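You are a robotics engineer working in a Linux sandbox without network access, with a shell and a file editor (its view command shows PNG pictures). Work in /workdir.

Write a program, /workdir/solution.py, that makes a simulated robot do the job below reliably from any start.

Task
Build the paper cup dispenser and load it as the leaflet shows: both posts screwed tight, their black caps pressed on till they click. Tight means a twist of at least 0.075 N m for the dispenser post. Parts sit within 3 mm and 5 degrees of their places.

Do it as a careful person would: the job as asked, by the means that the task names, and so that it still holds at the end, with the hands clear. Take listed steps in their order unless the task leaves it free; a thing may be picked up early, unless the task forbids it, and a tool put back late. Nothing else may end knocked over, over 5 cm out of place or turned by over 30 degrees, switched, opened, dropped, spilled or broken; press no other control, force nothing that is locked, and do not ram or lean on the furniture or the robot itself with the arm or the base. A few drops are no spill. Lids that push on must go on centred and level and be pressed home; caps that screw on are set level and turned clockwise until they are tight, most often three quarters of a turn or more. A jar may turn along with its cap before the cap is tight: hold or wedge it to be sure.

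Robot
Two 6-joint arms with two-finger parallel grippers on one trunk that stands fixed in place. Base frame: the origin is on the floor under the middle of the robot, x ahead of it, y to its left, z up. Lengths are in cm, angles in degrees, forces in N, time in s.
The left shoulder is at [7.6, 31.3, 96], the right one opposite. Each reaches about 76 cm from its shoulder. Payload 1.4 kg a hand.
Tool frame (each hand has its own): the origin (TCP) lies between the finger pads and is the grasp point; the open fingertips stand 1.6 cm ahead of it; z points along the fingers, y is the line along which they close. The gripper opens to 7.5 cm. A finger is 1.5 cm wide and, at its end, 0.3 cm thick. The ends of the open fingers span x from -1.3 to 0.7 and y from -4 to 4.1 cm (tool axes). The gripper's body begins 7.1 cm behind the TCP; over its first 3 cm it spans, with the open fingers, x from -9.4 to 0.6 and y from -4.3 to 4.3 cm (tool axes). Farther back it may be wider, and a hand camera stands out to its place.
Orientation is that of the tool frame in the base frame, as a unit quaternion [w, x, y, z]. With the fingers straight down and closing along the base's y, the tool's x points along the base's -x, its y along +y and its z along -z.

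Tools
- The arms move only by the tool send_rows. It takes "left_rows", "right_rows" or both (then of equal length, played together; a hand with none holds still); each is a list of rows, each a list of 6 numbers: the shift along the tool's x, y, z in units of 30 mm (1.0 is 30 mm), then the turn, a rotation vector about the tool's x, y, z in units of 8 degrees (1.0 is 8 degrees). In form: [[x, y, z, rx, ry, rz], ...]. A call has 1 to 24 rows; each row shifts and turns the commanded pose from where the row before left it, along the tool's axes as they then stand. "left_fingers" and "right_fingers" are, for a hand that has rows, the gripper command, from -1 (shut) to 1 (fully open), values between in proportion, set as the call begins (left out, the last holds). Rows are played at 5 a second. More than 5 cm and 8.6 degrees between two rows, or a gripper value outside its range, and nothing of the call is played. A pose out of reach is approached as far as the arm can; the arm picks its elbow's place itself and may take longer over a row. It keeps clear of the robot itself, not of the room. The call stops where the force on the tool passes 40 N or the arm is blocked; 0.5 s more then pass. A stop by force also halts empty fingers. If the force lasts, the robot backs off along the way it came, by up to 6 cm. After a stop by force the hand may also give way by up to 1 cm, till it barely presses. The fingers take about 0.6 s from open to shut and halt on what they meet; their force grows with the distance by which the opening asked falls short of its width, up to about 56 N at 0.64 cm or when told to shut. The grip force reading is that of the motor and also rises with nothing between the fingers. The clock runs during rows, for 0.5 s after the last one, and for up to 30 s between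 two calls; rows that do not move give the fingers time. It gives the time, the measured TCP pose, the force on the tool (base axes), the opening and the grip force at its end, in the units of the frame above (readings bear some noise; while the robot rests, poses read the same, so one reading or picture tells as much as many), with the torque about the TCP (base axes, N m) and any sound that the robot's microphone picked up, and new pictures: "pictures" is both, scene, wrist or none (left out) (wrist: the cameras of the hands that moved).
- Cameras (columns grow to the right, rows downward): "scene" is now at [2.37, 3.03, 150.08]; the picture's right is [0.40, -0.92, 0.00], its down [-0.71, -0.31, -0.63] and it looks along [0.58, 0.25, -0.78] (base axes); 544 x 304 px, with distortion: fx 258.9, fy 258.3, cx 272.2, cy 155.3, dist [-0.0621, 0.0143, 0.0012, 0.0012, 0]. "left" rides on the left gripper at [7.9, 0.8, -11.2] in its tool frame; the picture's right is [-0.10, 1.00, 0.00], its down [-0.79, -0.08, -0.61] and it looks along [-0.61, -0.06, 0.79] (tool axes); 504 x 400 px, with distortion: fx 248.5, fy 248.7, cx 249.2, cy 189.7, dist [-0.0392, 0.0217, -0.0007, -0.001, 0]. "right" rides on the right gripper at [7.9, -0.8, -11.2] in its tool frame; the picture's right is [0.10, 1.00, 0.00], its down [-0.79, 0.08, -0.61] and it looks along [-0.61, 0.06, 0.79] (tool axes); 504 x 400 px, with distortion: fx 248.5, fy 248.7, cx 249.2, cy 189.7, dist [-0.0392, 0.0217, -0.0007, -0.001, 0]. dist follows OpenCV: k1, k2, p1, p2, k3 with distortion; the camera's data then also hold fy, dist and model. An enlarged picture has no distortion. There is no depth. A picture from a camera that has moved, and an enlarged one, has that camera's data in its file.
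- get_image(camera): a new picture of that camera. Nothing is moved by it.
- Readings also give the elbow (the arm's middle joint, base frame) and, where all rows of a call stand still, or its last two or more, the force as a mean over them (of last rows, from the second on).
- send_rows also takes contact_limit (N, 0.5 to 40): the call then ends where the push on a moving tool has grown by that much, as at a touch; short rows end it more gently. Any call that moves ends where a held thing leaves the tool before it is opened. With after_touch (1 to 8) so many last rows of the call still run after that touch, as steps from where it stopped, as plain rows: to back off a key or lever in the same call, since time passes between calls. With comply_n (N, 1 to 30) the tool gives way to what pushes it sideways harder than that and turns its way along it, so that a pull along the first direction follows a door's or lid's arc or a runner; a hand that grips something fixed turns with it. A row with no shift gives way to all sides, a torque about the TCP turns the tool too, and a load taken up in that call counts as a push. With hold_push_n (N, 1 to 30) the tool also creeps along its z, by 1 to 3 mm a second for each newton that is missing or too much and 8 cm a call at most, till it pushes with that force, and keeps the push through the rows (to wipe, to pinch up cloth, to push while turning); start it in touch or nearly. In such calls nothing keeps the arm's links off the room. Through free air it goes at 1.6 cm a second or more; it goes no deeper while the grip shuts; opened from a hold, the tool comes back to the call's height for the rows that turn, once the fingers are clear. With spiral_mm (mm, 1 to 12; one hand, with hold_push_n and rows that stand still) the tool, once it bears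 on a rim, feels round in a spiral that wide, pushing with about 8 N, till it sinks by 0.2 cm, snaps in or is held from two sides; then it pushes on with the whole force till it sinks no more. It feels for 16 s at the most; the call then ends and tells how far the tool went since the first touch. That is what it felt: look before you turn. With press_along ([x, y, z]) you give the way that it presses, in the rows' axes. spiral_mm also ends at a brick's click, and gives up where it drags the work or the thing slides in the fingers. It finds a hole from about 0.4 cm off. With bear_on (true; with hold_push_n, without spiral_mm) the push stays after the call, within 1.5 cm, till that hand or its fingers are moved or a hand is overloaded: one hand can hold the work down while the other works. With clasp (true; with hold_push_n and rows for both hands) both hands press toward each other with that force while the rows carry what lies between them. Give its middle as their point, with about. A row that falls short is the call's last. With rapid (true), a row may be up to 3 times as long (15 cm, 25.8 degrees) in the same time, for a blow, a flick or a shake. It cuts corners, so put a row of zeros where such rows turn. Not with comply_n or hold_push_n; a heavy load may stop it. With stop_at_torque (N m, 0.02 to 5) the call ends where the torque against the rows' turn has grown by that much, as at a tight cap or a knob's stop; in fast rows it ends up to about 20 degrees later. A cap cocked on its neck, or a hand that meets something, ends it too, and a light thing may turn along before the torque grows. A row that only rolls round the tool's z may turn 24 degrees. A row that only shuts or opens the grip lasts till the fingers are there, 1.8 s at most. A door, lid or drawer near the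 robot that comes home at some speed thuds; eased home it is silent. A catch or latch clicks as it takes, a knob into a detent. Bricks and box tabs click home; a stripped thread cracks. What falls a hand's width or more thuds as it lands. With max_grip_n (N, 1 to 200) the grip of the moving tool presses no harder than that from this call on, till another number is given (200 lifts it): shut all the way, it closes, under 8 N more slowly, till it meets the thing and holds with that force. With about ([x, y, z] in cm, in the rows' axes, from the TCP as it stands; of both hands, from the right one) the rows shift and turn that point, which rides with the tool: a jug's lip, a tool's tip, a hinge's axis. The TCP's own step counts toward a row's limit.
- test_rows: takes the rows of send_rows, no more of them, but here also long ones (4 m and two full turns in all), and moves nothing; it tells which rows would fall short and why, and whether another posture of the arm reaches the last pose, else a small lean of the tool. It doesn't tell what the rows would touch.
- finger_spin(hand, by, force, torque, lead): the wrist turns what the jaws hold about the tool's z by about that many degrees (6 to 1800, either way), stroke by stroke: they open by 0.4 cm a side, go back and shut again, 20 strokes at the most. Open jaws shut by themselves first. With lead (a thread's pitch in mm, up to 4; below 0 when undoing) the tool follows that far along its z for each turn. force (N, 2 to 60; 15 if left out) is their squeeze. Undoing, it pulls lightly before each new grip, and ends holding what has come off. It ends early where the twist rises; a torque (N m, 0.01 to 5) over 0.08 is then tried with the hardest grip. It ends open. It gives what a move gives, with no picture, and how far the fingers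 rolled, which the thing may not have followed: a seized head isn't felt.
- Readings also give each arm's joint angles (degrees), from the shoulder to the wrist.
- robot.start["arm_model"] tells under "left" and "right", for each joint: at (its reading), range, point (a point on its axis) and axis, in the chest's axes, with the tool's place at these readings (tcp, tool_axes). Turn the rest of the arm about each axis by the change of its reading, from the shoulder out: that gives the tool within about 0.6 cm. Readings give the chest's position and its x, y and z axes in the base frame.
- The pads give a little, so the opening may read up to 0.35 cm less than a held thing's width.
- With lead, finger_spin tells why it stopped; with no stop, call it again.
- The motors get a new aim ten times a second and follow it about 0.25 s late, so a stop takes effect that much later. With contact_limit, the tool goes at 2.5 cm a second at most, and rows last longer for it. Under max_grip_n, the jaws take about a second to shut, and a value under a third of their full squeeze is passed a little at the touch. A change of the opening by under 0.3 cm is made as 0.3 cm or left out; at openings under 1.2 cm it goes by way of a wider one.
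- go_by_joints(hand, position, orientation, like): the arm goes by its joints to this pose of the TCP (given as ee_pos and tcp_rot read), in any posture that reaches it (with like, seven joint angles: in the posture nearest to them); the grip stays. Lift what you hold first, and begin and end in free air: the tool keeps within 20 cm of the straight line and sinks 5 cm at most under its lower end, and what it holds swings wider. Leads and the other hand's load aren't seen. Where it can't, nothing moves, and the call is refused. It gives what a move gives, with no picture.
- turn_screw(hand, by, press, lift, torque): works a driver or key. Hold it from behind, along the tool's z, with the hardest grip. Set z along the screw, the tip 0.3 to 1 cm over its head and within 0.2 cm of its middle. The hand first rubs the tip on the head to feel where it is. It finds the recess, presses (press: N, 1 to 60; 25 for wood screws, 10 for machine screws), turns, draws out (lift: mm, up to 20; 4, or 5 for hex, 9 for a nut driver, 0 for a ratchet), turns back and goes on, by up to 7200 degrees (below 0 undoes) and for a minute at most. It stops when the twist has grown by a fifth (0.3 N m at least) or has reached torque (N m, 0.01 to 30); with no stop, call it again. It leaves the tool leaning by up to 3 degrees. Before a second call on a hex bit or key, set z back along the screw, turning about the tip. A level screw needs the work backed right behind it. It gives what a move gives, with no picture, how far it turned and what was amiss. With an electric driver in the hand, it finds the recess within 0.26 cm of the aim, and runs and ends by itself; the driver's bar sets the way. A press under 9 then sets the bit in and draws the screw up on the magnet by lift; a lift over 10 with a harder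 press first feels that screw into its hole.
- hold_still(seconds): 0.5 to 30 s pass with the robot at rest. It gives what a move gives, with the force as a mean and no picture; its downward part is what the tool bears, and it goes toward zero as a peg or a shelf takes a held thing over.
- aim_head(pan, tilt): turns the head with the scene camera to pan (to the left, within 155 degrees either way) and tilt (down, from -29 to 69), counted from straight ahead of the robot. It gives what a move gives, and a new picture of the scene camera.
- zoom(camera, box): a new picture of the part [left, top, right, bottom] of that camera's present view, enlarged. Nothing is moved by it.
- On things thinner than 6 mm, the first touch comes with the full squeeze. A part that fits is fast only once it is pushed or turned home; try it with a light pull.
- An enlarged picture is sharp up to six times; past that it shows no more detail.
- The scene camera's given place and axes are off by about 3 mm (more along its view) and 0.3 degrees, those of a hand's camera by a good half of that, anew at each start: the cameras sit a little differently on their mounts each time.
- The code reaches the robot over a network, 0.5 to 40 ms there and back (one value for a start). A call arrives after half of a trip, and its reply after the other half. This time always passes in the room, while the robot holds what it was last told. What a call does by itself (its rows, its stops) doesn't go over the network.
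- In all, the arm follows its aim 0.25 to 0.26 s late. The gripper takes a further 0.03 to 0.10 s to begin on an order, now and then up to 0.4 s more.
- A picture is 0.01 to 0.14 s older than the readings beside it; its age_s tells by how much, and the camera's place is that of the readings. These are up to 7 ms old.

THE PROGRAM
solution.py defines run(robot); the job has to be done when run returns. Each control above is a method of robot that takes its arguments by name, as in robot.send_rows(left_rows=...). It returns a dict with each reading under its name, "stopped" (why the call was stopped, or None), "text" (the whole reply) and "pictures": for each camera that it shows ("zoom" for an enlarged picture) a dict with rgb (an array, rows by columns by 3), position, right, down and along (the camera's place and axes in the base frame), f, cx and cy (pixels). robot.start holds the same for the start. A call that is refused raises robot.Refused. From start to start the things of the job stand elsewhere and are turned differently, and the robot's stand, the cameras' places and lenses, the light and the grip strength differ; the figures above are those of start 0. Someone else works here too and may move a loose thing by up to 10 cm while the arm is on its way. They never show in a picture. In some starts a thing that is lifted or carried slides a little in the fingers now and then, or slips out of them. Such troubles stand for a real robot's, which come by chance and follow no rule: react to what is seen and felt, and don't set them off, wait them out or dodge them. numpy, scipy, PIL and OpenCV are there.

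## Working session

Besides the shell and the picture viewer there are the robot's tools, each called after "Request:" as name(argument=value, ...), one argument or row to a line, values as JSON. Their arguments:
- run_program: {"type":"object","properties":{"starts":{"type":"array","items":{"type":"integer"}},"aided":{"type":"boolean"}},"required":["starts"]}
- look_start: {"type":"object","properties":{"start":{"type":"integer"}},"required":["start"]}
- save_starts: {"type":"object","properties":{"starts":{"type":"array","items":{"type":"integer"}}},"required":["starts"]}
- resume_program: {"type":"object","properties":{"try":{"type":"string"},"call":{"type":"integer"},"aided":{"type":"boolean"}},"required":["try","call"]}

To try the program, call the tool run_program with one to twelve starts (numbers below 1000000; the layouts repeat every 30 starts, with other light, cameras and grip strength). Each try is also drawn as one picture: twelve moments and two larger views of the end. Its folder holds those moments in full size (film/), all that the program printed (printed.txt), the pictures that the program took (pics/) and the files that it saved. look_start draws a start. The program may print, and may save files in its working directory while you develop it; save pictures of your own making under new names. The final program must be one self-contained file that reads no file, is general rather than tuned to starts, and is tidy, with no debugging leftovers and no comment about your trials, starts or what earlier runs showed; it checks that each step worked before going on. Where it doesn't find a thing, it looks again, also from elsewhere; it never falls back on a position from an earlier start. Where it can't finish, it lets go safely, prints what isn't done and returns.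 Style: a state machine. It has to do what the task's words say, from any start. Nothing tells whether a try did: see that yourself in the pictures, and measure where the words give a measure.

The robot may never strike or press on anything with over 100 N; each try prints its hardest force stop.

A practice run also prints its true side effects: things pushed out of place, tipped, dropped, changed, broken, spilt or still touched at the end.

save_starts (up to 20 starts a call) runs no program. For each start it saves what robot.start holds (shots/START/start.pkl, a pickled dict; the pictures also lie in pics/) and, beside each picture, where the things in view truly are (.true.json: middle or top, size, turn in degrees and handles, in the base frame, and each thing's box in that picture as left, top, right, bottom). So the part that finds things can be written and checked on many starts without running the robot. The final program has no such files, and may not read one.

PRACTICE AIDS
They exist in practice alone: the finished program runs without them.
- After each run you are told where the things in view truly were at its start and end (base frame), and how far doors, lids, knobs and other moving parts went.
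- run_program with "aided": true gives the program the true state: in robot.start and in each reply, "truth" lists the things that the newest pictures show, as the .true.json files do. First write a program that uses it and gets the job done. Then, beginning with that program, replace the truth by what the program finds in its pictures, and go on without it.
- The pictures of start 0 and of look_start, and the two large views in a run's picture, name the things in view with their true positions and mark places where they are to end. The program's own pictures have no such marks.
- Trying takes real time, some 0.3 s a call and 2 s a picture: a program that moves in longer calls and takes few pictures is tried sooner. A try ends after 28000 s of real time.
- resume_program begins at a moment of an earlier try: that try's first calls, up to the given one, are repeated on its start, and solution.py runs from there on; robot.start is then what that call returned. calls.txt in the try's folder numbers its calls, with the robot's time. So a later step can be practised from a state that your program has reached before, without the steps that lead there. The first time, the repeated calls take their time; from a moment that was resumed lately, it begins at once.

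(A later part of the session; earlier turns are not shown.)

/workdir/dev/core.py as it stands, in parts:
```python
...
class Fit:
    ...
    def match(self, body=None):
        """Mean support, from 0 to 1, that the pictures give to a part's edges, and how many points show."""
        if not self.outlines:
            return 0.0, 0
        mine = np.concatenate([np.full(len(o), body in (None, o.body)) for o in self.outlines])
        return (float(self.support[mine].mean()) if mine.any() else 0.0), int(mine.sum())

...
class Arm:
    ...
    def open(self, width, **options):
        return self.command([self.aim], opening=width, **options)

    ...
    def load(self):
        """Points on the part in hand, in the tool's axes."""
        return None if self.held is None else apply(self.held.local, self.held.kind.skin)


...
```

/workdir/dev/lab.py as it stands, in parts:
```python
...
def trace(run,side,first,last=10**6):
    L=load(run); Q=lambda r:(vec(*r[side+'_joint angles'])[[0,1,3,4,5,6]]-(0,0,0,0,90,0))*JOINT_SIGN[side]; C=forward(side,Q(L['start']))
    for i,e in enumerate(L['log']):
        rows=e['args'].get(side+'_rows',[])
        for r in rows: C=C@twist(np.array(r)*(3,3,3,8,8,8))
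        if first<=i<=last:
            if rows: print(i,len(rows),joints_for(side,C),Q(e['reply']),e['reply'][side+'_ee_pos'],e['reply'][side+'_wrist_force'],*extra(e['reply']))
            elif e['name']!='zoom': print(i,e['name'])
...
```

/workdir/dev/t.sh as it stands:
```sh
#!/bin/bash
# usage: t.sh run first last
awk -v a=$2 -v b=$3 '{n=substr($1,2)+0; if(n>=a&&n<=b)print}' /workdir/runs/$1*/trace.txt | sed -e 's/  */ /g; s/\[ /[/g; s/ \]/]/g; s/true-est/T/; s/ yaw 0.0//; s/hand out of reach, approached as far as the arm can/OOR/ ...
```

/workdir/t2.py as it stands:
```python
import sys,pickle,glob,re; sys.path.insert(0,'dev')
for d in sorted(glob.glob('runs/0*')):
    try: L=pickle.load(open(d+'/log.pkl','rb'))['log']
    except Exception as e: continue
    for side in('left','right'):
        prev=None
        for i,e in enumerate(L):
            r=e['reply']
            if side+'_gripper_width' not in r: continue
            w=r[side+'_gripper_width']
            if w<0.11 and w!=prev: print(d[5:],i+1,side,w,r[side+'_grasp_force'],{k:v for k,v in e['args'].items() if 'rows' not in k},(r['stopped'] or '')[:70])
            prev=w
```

```bash
cd /workdir; cat > dev/qs.py <<'E'
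import pickle,glob,sys,numpy as np
np.set_printoptions(precision=1,suppress=True,linewidth=200)
d=glob.glob('/workdir/runs/%s*'%sys.argv[1])[0]; L=pickle.load(open(d+'/log.pkl','rb'))['log']; side=sys.argv[4]
for n in range(int(sys.argv[2]),int(sys.argv[3])+1):
    e=L[n-1]; a=e['args']; r=e['reply']
    if side+'_ee_pos' not in r: continue
    q=np.array(r[side+'_joint angles'])[[0,1,3,4,5,6]]
    print(n,'%.1fs'%r['time_s'],[k[0]+str(len(a[k])) for k in a if 'rows' in k],'S' if r['stopped'] else ' ',np.array(r[side+'_ee_pos']),q,'w%.1f'%r[side+'_gripper_width'],np.array(r[side+'_wrist_force']),[k[:40] for k in r if 'reach' in k or 'moving' in k or 'still' in k])
E
python dev/qs.py 032_start357 517 556 right; python t2.py 2>/dev/null | head -0; python - <<'E'
import pickle,glob
L=pickle.load(open(glob.glob('/workdir/runs/032_start357*')[0]+'/log.pkl','rb'))['log']
print(L[520]['reply']['text'][:900]); print(list(L[521]['reply'].keys()), L[521]['reply']['text'][:300])
for n in (522,523,525,528,529,530): print(n,L[n-1]['args'].get('camera'),L[n-1]['reply']['pictures']['zoom']['position'],L[n-1]['reply']['pictures']['zoom'].get('age_s'))
E
```

```text
517 776.5s ['r2']   [ 54.4 -33.7  73.9] [ -5.   44.4 113.  -20.1  87.7  -1. ] w4.6 [ 0.5  0.7 -2.3] []
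518 777.5s ['r1']   [ 54.4 -33.6  74. ] [ -5.   44.3 113.  -20.2  87.7  -1. ] w2.5 [ 0.8 -1.1  0. ] []
519 778.6s ['r3']   [ 54.5 -33.7  76.9] [ -5.1  39.4 113.  -15.4  87.4  -0.8] w2.5 [-1.3  0.8 -3.2] []
521 784.4s ['r21']   [50.7 -1.7 95.2] [ 22.6  63.4  18.9  84.3  45.1 -62.9] w2.5 [ 4.8  1.7 -0.6] []
527 790.4s ['l19']   [51.3 -1.5 96.6] [ 22.6  61.   20.8  81.8  45.  -62.8] w2.5 [2.4 1.2 0.9] []
531 793.3s ['r3']   [51.4 -2.  96.1] [ 22.1  63.3  17.2  84.5  45.3 -63.7] w2.5 [0.9 0.6 0.2] []
534 794.6s ['r2']   [51.2 -2.  94.2] [ 22.1  64.1  19.8  83.3  45.1 -63.3] w2.5 [-5.2 -2.7 -0.9] []
535 795.6s ['r2']   [51.3 -2.  94.3] [ 22.1  64.3  19.3  83.3  45.1 -63.2] w2.5 [-4.  -1.6 -0.9] []
536 796.5s ['r2']   [51.4 -1.9 95.3] [ 22.1  64.   17.6  83.9  45.1 -63.1] w2.5 [-5.1 -1.6  2. ] []
537 797.4s ['r2']   [51.5 -1.7 94.9] [ 22.   65.2  16.7  83.9  44.1 -63.2] w2.5 [ 1.5 -0.3  6.1] []
538 798.3s ['r2']   [51.3 -1.8 94. ] [ 22.1  65.5  17.9  83.6  44.2 -63.1] w2.5 [-3.4 -0.9  2.7] []
539 799.2s ['r2']   [51.5 -1.7 94.6] [ 22.   65.6  16.4  84.2  44.3 -63.2] w2.5 [-3.6 -1.   6.3] []
542 800.5s ['r2']   [50.6 -2.1 93. ] [ 22.   65.7  19.7  84.5  44.3 -63.1] w2.5 [1.3 0.9 4.1] []
543 801.5s ['r2']   [50.9 -2.2 94.2] [ 22.   64.9  18.2  85.2  45.2 -62.7] w2.5 [-2.8 -1.1  1.8] []
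544 802.4s ['r2']   [51.2 -2.  95.1] [ 22.   65.2  15.8  85.3  44.7 -62.6] w2.5 [-4.5 -2.6  9.3] []
545 803.4s ['r2']   [50.6 -2.1 93.7] [ 21.8  67.7  14.2  87.5  43.8 -62.6] w2.5 [-1.7 -0.4  8.5] []
546 804.5s ['r2']   [51.  -1.9 96. ] [ 21.8  64.8  14.9  86.1  43.7 -62.3] w2.5 [-4.9 -3.7 11.1] []
547 805.4s ['r2']   [50.8 -2.  94.3] [ 21.4  66.8  15.2  86.6  42.  -62.6] w2.5 [-4.  -2.2 14.1] []
553 812.2s ['l19']   [51.4 -1.1 93.5] [ 21.9  67.5  16.1  83.4  41.3 -62.6] w2.5 [-2.7 -0.8 12.3] []
554 817.8s ['r22'] S [ 26.7 -42.7  97.9] [-45.2  -3.2 109.2  76.1  56.2 -73.7] w2.5 [-2.1  1.9 -3.1] []
time_s: 784.4
left_ee_pos: [27.18, 45.02, 100.38]
left_tcp_rot: [0.297, 0.282, 0.909, -0.075]
left_wrist_force: [-0.2, -0.9, -0.4]
left_torque: [0.02, 0.01, 0.02]
left_gripper_width: 7.45
left_grasp_force: 0.1
left_joint angles: [-48.7, -8.8, 0.0, 108.7, 73.2, 55.0, -81.0]
left_elbow: [4.58, 28.5, 122.11]
right_ee_pos: [50.74, -1.68, 95.24]
right_tcp_rot: [-0.232, 0.656, -0.643, -0.319]
right_wrist_force: [4.8, 1.7, -0.6]
right_torque: [-0.01, 0.09, -0.02]
right_gripper_width: 2.48
right_grasp_force: 60.4
right_joint angles: [22.6, 63.4, 0.0, 18.9, 84.3, 45.1, -62.9]
right_elbow: [29.61, -20.2, 107.8]
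right joints allow a turn about the tool's z of: [0.0, -50.0]
chest position: [0.0, 0.02, 96.02]
chest axes: [[1.0, 0.0, 0.0], [0.0, 1.0, 0.0], [0.0, 0.0, 1.0]]
head pan, tilt: [0.0, 56.0]
['stopped', 'text', '0.97 times; it has an f, cx and cy of its own', 'truth', 'pictures'] 0.97 times; it has an f, cx and cy of its own
522 right [ 52.67 -15.06  97.35] 0.045
523 right [ 52.67 -15.06  97.02] 0.032
525 right [ 52.7  -15.03  97.59] 0.037
528 left [ 22.71   6.57 104.56] 0.037
529 right [ 53.05 -14.89  98.49] 0.028
530 left [ 22.76   6.52 104.56] 0.018
```

```bash
cd /workdir; python dev/view.py 032_start357 522 524 526 530 541 549
```

```text
(no output)
```

View /workdir/m.png

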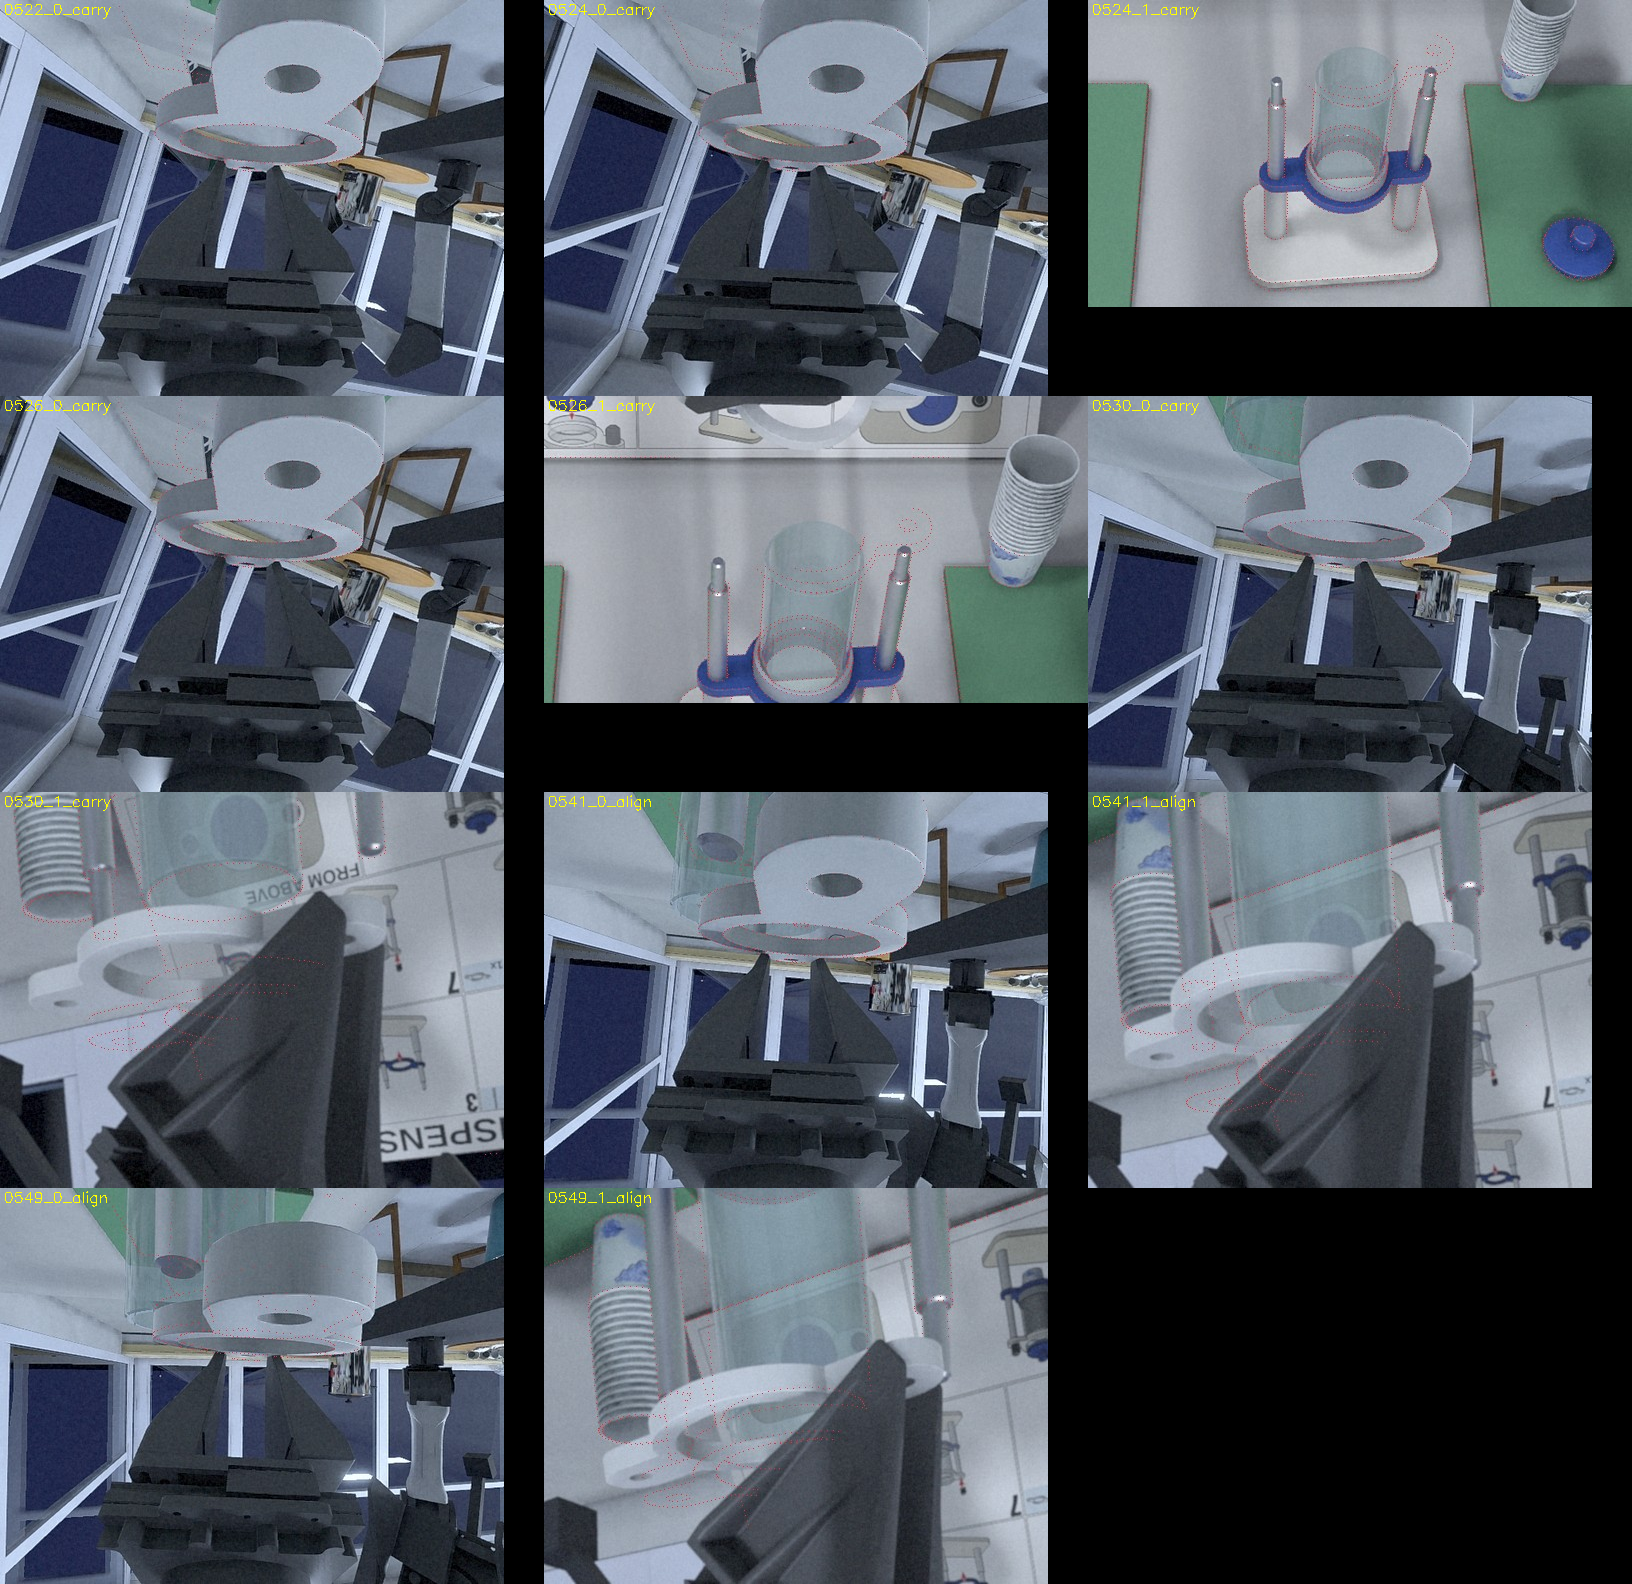

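```bash
cd /workdir; cat > dev/elb.py <<'E'
import pickle,glob,sys,re,numpy as np
for d in sorted(sum([glob.glob('/workdir/runs/%s*'%a) for a in sys.argv[1:]],[])):
    try: L=pickle.load(open(d+'/log.pkl','rb'))['log']
    except Exception: continue
    T=open(d+'/trace.txt').read().split('\n'); marks=[]
    for l in T:
        m=re.match(r'\[(\d+) \d+s\] (PICK|CARRY|SCREW|REVIEW|SET_DOWN)( [a-z]+)?',l)
        if m: marks.append((int(m[1]),m[2]+(m[3] or '')))
    out=[]
    for (a,n),(b,_) in zip(marks,marks[1:]):
        if n=='SCREW': continue
        for side in ('left','right'):
            E=[L[i]['reply'][side+'_joint angles'][3] for i in range(a,min(b,len(L))) if side+'_rows' in L[i]['args']]
            if E and min(E)<38:
                errs=[np.array(x.split(),float) for l in T if (m:=re.match(r'\[(\d+) ',l)) and a<int(m[1])<=b and ' look ' in l for x in re.findall(r'true-est \[([^\]]*)\]',l) if ' foot ' not in l]
                out.append('%s@%d %s %.0f (%.1f)'%(n,a,side[0],min(E),np.ptp(errs,axis=0).max() if errs else 0))
    if out: print(d.split('/')[-1].replace('start',''),'; '.join(out))
E
python dev/elb.py 027 028 029 031 032
```

```text
027_191 CARRY collar@358 l 29 (0.7); PICK cups@758 l 29 (0.0); PICK lid@851 l 33 (0.1)
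028_213 CARRY white@493 r 36 (0.1)
028_216 CARRY white@503 r 32 (0.2)
029_258 CARRY blue@241 l 32 (1.9); CARRY tube@422 l 28 (3.8)
031_311 PICK lid@872 l 31 (0.1)
031_327 PICK post@151 r 36 (0.3); PICK cups@804 r 36 (0.5)
032_357 PICK post@163 r 23 (2.7); CARRY white@520 r 14 (10.3)
```

```bash
cd /workdir; dev/t.sh 032_start339 515 720 170 | grep -v "  check\|find \|feed\|wiggle" | head -90
```

```text
[516 728s] check board 0.76 board 0.83 foot 0.54 lid 0.67 cups 0.54 cap 0.42 cap 0.30
[516 728s] LOOK_AHEAD
[516 728s] CHOOSE
[519 728s] best_of cap 0.54 from first 0.08 2.0 T [0.13 -0.25 -0.21] tilt 90 z0 -0.2
[519 728s] look ['s5', 'l6', 'r6'] all 0.61 foot 0.33/4 moved [-0.01 0.01 0.] 0.0 T [0.28 0.05 1.15] tilt 0 z0 0.0
[522 728s] best_of cap 0.55 from first 0.13 1.5 T [0.43 0.07 -0.1] tilt 0 z0 0.0
[522 728s] look ['s5', 'l6', 'r6'] all 0.55 foot 0.57/148 moved [-0.02 -0. 0.] 0.0 T [0.3 0.05 1.15] tilt 0 z0 0.0
[522 728s] PICK cap left w 1.7 at [1.18 0. 1.27] tilt -70 cost 3.6 
[526 737s] SETBACK in pick cap the cap is not where it was
[526 737s] RECOVER
[526 737s] REVIEW
[534 742s] check board 0.76 board 0.84 foot 0.53 lid 0.67 cups 0.54 cap 0.44
[551 742s] look ['s1'] all 0.59 foot 0.43/38 moved [0. -0. 0.] 0.0 T [0.3 0.05 1.15] tilt 0 z0 0.0
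[551 742s] look ['l1'] all 0.59 foot 0.50/41 moved [0. -0. 0.] 0.0 T [0.3 0.05 1.15] tilt 0 z0 0.0
[551 742s] look ['r1'] all 0.62 foot 0.63/36 moved [0. 0. 0.] 0.0 T [0.3 0.05 1.15] tilt 0 z0 0.0
[551 742s] look ['s3', 'l2', 'r2'] all 0.67 foot 0.64/217 moved [0. -0. 0.] 0.0 T [0.29 0.06 1.15] tilt 0 z0 0.0
[551 742s] LOOK_AHEAD
[551 742s] CHOOSE
[554 742s] best_of cap 0.59 from first 0.06 1.3 T [0.14 -0.28 -0.18] tilt 87 z0 -0.3
[554 742s] look ['s5', 'l6', 'r6'] all 0.61 cap 0.68/74 moved [0.03 -0.02 0.05] 0.6 T [0.12 -0.26 -0.23] tilt 87 z0 -0.3
[557 742s] best_of cap 0.64 from first 0.05 0.3 T [0.42 0.03 -0.12] tilt 0 z0 0.0
[557 742s] look ['s5', 'l6', 'r6'] all 0.54 cap 0.00/0 moved [-0. -0. -0.] 0.0 T [0.12 -0.25 -0.23] tilt 87 z0 -0.3
[557 742s] PICK cap left w 1.7 at [-0.66 0. 1.98] tilt 56 cost 1.8 
[562 761s] look ['l1', 'l6'] all 0.63 cap 0.61/173 moved [0.01 0.02 0.08] 0.5 T [0.1 -0.27 -0.31] tilt 87 z0 -0.3
[564 762s] look ['l6'] all 0.63 cap 0.63/155 moved [0. -0. 0.01] 0.9 T [0.1 -0.28 -0.31] tilt 87 z0 -0.3
[570 768s] settle False miss [-0.07 -0.03 -0.1] lag [0.19 0.62 0.3 -1.1 0.52 -0.]
[571 769s] LIFT opening 1.57
[573 770s] best_of cap 0.70 from first 2.12 3.0 T [1.11 -2.08 0.75] tilt 88 z0 2.9
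[573 770s] look ['l5'] all 0.89 cap 0.89/56 moved [0. 0. 0.] 0.1 off [12.65 29.53 2.99] lean 86.4 T [1.11 -2.08 0.75] tilt 88 z0 2.9
[573 770s] REDIRECT
[573 770s] CARRY cap left w 1.7 at [-1.74 0.14 0.06] tilt 55 cost 1.5 
[576 777s] best_of cap 0.57 from first 0.07 0.2 T [-0.65 0.93 -2.15] tilt 1 z0 19.2
[576 777s] look ['l6'] all 0.60 cap 0.60/86 moved [-0.01 0.01 0.] 0.0 off [0.33 0.09 21.4] lean 0.7 T [-0.64 0.92 -2.15] tilt 1 z0 19.2
[578 777s] look ['l1', 's4'] all 0.57 cap 0.34/31 moved [-0. -0.05 -0.04] 0.1 off [0.28 0.08 21.36] lean 0.8 T [-0.64 0.97 -2.11] tilt 1 z0 19.2
[580 777s] look ['l4', 's5'] all 0.56 cap 0.47/67 moved [0. -0.01 0.01] 0.1 off [0.28 0.07 21.37] lean 0.8 T [-0.64 0.97 -2.11] tilt 1 z0 19.2
[582 783s] look ['r1'] all 0.56 cap 0.09/12 moved [0. -0.01 -0.] 0.0 off [0.26 0.05 21.41] lean 0.7 T [-0.56 1. -2.05] tilt 1 z0 19.3
[584 783s] best_of cap 0.45 from first 0.58 0.0 T [-0.17 0.57 -2.06] tilt 1 z0 19.3
[584 783s] look ['l6', 'r6'] all 0.57 cap 0.55/90 moved [-0. 0. -0.] 0.0 off [0.51 0.57 21.41] lean 0.7 T [-0.17 0.56 -2.06] tilt 1 z0 19.3
[584 783s] ALIGN
[587 784s] look ['l3', 'r5'] all 0.57 cap 0.49/60 moved [-0.01 0.02 0.04] 0.2 off [0.7 0.02 20.95] lean 0.6 T [-0.15 0.61 -2.09] tilt 1 z0 18.8
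[593 790s] settle False off [0.26 -0.42 20.59] lean 0.8 miss [-0.49 -0.08 -0.44] lag [-0.97 1.28 1.5 3.13 -2.29 0.06]
[595 790s] look ['l3', 'r5'] all 0.33 cap 0.61/53 moved [-0.12 0.1 -0.12] 0.6 off [0.3 -0.28 20.47] lean 0.9 T [0.15 0.78 -1.91] tilt 1 z0 18.5
[601 796s] settle False off [0.2 -0.19 20.42] lean 0.1 miss [-0.25 -0.11 -0.27] lag [-0.74 0.82 2.48 3.94 -2.07 0.75]
[601 796s] INSERT
[606 812s] look ['l3', 'r5'] all 0.34 cap 0.42/78 moved [0.09 -0.01 0.02] 0.3 off [0.23 -0.34 20.44] lean 0.3 T [0.11 0.87 -1.88] tilt 1 z0 18.5
[608 813s] best_of cap 0.57 from first 0.14 0.6 T [-0.12 0.78 -1.99] tilt 2 z0 18.4
[608 813s] look ['l6'] all 0.50 cap 0.61/82 moved [-0. -0.03 0.02] 0.0 off [0.46 -0.47 20.46] lean 1.2 T [-0.12 0.82 -2.] tilt 2 z0 18.4
[608 813s] ALIGN
[611 814s] look ['l3', 'r5'] all 0.32 cap 0.34/89 moved [-0.08 -0.14 0.05] 0.3 off [0.24 -0.44 20.47] lean 0.9 T [0.01 1.02 -2.01] tilt 2 z0 18.4
[617 820s] settle False off [-0.59 0.05 20.46] lean 1.2 miss [0.27 0.53 -0.31] lag [0.25 0.56 1.2 2.47 0.82 0.16]
[619 820s] look ['l3', 'r5'] all 0.33 cap 0.37/89 moved [-0.07 -0.01 0.05] 0.0 off [-0.63 0.11 20.51] lean 1.2 T [0.03 1.09 -2.06] tilt 1 z0 18.4
[625 826s] settle False off [-0.25 0.04 20.39] lean 0.8 miss [0.13 0.22 -0.24] lag [0.91 0.94 1.38 0.26 7.25 -0.91]
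[627 826s] look ['l3', 'r5'] all 0.31 cap 0.34/95 moved [-0.02 -0.09 0.16] 0.3 off [-0.35 0.03 20.55] lean 0.8 T [-0.05 0.86 -2.09] tilt 1 z0 18.4
[633 832s] settle False off [-0.16 0. 20.49] lean 0.7 miss [0.06 0.15 -0.34] lag [1.02 1.17 1.88 -0.83 8.96 -0.9]
[633 832s] INSERT
[638 847s] look ['l3', 'r5'] all 0.30 cap 0.35/99 moved [-0.06 -0.23 0.03] 0.3 off [-0.37 -0.09 20.51] lean 0.7 T [-0.03 1.04 -2.05] tilt 1 z0 18.4
[640 849s] best_of cap 0.58 from first 0.05 0.4 T [0.03 1.2 -2.2] tilt 1 z0 18.4
[640 849s] look ['l6'] all 0.43 cap 0.62/81 moved [-0.01 0. -0.05] 0.0 off [-0.68 -0. 20.6] lean 1.1 T [0.04 1.19 -2.15] tilt 1 z0 18.4
[640 849s] ALIGN
[643 850s] look ['l3', 'r5'] all 0.31 cap 0.38/93 moved [-0.05 -0.02 -0.1] 0.1 off [-0.7 -0.1 20.49] lean 1.8 T [-0.05 1.12 -2.04] tilt 1 z0 18.4
[649 856s] settle False off [-0.27 -0.07 20.34] lean 1.0 miss [0.04 0.28 -0.19] lag [0.44 0.64 0.28 0.63 5.31 -0.5]
[651 856s] look ['l3', 'r5'] all 0.27 cap 0.37/92 moved [0.01 -0.01 0.12] 0.4 off [-0.27 -0.08 20.46] lean 1.3 T [-0.17 0.82 -2.] tilt 1 z0 18.4
[657 862s] settle False off [-0.03 -0.08 20.42] lean 0.2 miss [-0.06 0.05 -0.27] lag [0.57 0.79 0.62 0.27 5.97 -0.3]
[659 862s] look ['l4', 'r5'] all 0.30 cap 0.34/97 moved [-0.11 -0.14 0.09] 0.2 off [-0.2 -0.02 20.51] lean 0.2 T [-0.04 0.85 -2.06] tilt 0 z0 18.4
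[665 868s] settle False off [-0.16 -0.14 20.47] lean 0.4 miss [-0.07 0.2 -0.32] lag [0.19 1.05 1.24 0.38 7.24 -0.3]
[665 868s] INSERT
[670 883s] look ['l3', 'r5'] all 0.29 cap 0.37/88 moved [-0.12 -0.01 0.06] 0.2 off [-0.11 -0.04 20.49] lean 0.9 T [0.11 0.96 -2.03] tilt 2 z0 18.3
[672 885s] best_of cap 0.58 from first 0.08 0.2 T [0.04 1.08 -2.23] tilt 1 z0 18.3
[672 885s] look ['l6'] all 0.49 cap 0.61/82 moved [0.01 -0.02 -0.1] 0.1 off [0.23 0.36 20.48] lean 1.2 T [0.04 1.1 -2.12] tilt 1 z0 18.3
[672 885s] ALIGN
[675 886s] look ['l3', 'r5'] all 0.28 cap 0.37/88 moved [0.07 -0. -0.] 0.3 off [0.26 0.08 20.43] lean 1.5 T [-0.25 1.08 -2.08] tilt 1 z0 18.3
[681 892s] settle False off [0.12 -0.13 20.4] lean 0.6 miss [-0.17 -0.06 -0.25] lag [-0.3 0.76 0.58 -0.28 -0.3 -0.09]
[683 892s] look ['l3', 'r5'] all 0.29 cap 0.38/88 moved [-0.03 0.07 0.05] 0.4 off [0.17 -0.08 20.44] lean 0.3 T [-0.13 1.14 -2.09] tilt 1 z0 18.3
[689 898s] settle False off [-0.02 -0.27 20.37] lean 0.2 miss [-0.25 0.13 -0.22] lag [0.19 0.31 1.36 3.18 0.6 -0.23]
[691 898s] look ['l3', 'r5'] all 0.32 cap 0.35/92 moved [-0.07 -0.1 0.08] 0.3 off [-0.15 -0.25 20.45] lean 0.5 T [0.04 1.19 -1.99] tilt 1 z0 18.3
[697 904s] settle False off [-0.05 -0.12 20.38] lean 0.2 miss [-0.09 0.09 -0.23] lag [0.16 0.61 1.46 4.26 1.73 -0.24]
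[697 904s] INSERT
[702 919s] look ['l4', 'r5'] all 0.31 cap 0.36/100 moved [0.09 -0.13 0.1] 0.4 off [-0.1 -0.19 20.45] lean 1.0 T [0.06 1.21 -2.1] tilt 2 z0 18.3
[702 919s] SETBACK in insert cap the cap does not go in
[702 919s] RECOVER
[705 925s] best_of cap 0.57 from first 0.01 0.3 T [-0.18 1.31 -2.16] tilt 1 z0 18.3
[705 925s] look ['l6'] all 0.39 cap 0.60/81 moved [-0. -0. -0.03] 0.1 off [-0.03 -0.07 20.58] lean 1.3 T [-0.17 1.32 -2.13] tilt 1 z0 18.3
[705 925s] REVIEW
[712 929s] look ['s3'] all 0.68 cap 0.00/10 moved [0. -0. -0.] 0.0 off [13.56 31.53 27.08] lean 29.1 T [-1.81 1.04 -1.49] tilt 28 z0 25.2
[712 929s] check board 0.76 board 0.85 foot 0.00 lid 0.68 cups 0.54 cap 0.44
[712 929s] REDIRECT
[712 929s] CARRY cap left w 1.7 at [-1.81 0.21 0.04] tilt 55 cost 1.2 
[714 934s] best_of cap 0.76 from first 0.46 0.3 T [-1.63 0.69 -1.99] tilt 1 z0 18.8
[714 934s] look ['l6'] all 0.73 cap 0.79/92 moved [0.02 0.02 0.06] 0.2 off [0.46 0.06 20.91] lean 2.0 T [-1.65 0.66 -2.05] tilt 1 z0 18.8
[716 934s] look ['l1', 's4'] all 0.56 cap 0.69/22 moved [0.03 0.02 -0.05] 0.1 off [0.49 0.05 20.87] lean 2.0 T [-1.68 0.65 -2.] tilt 1 z0 18.8
```

```bash
cd /workdir; python dev/view.py 032_start339 564 573 576 584 587 714
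```

```text
(no output)
```

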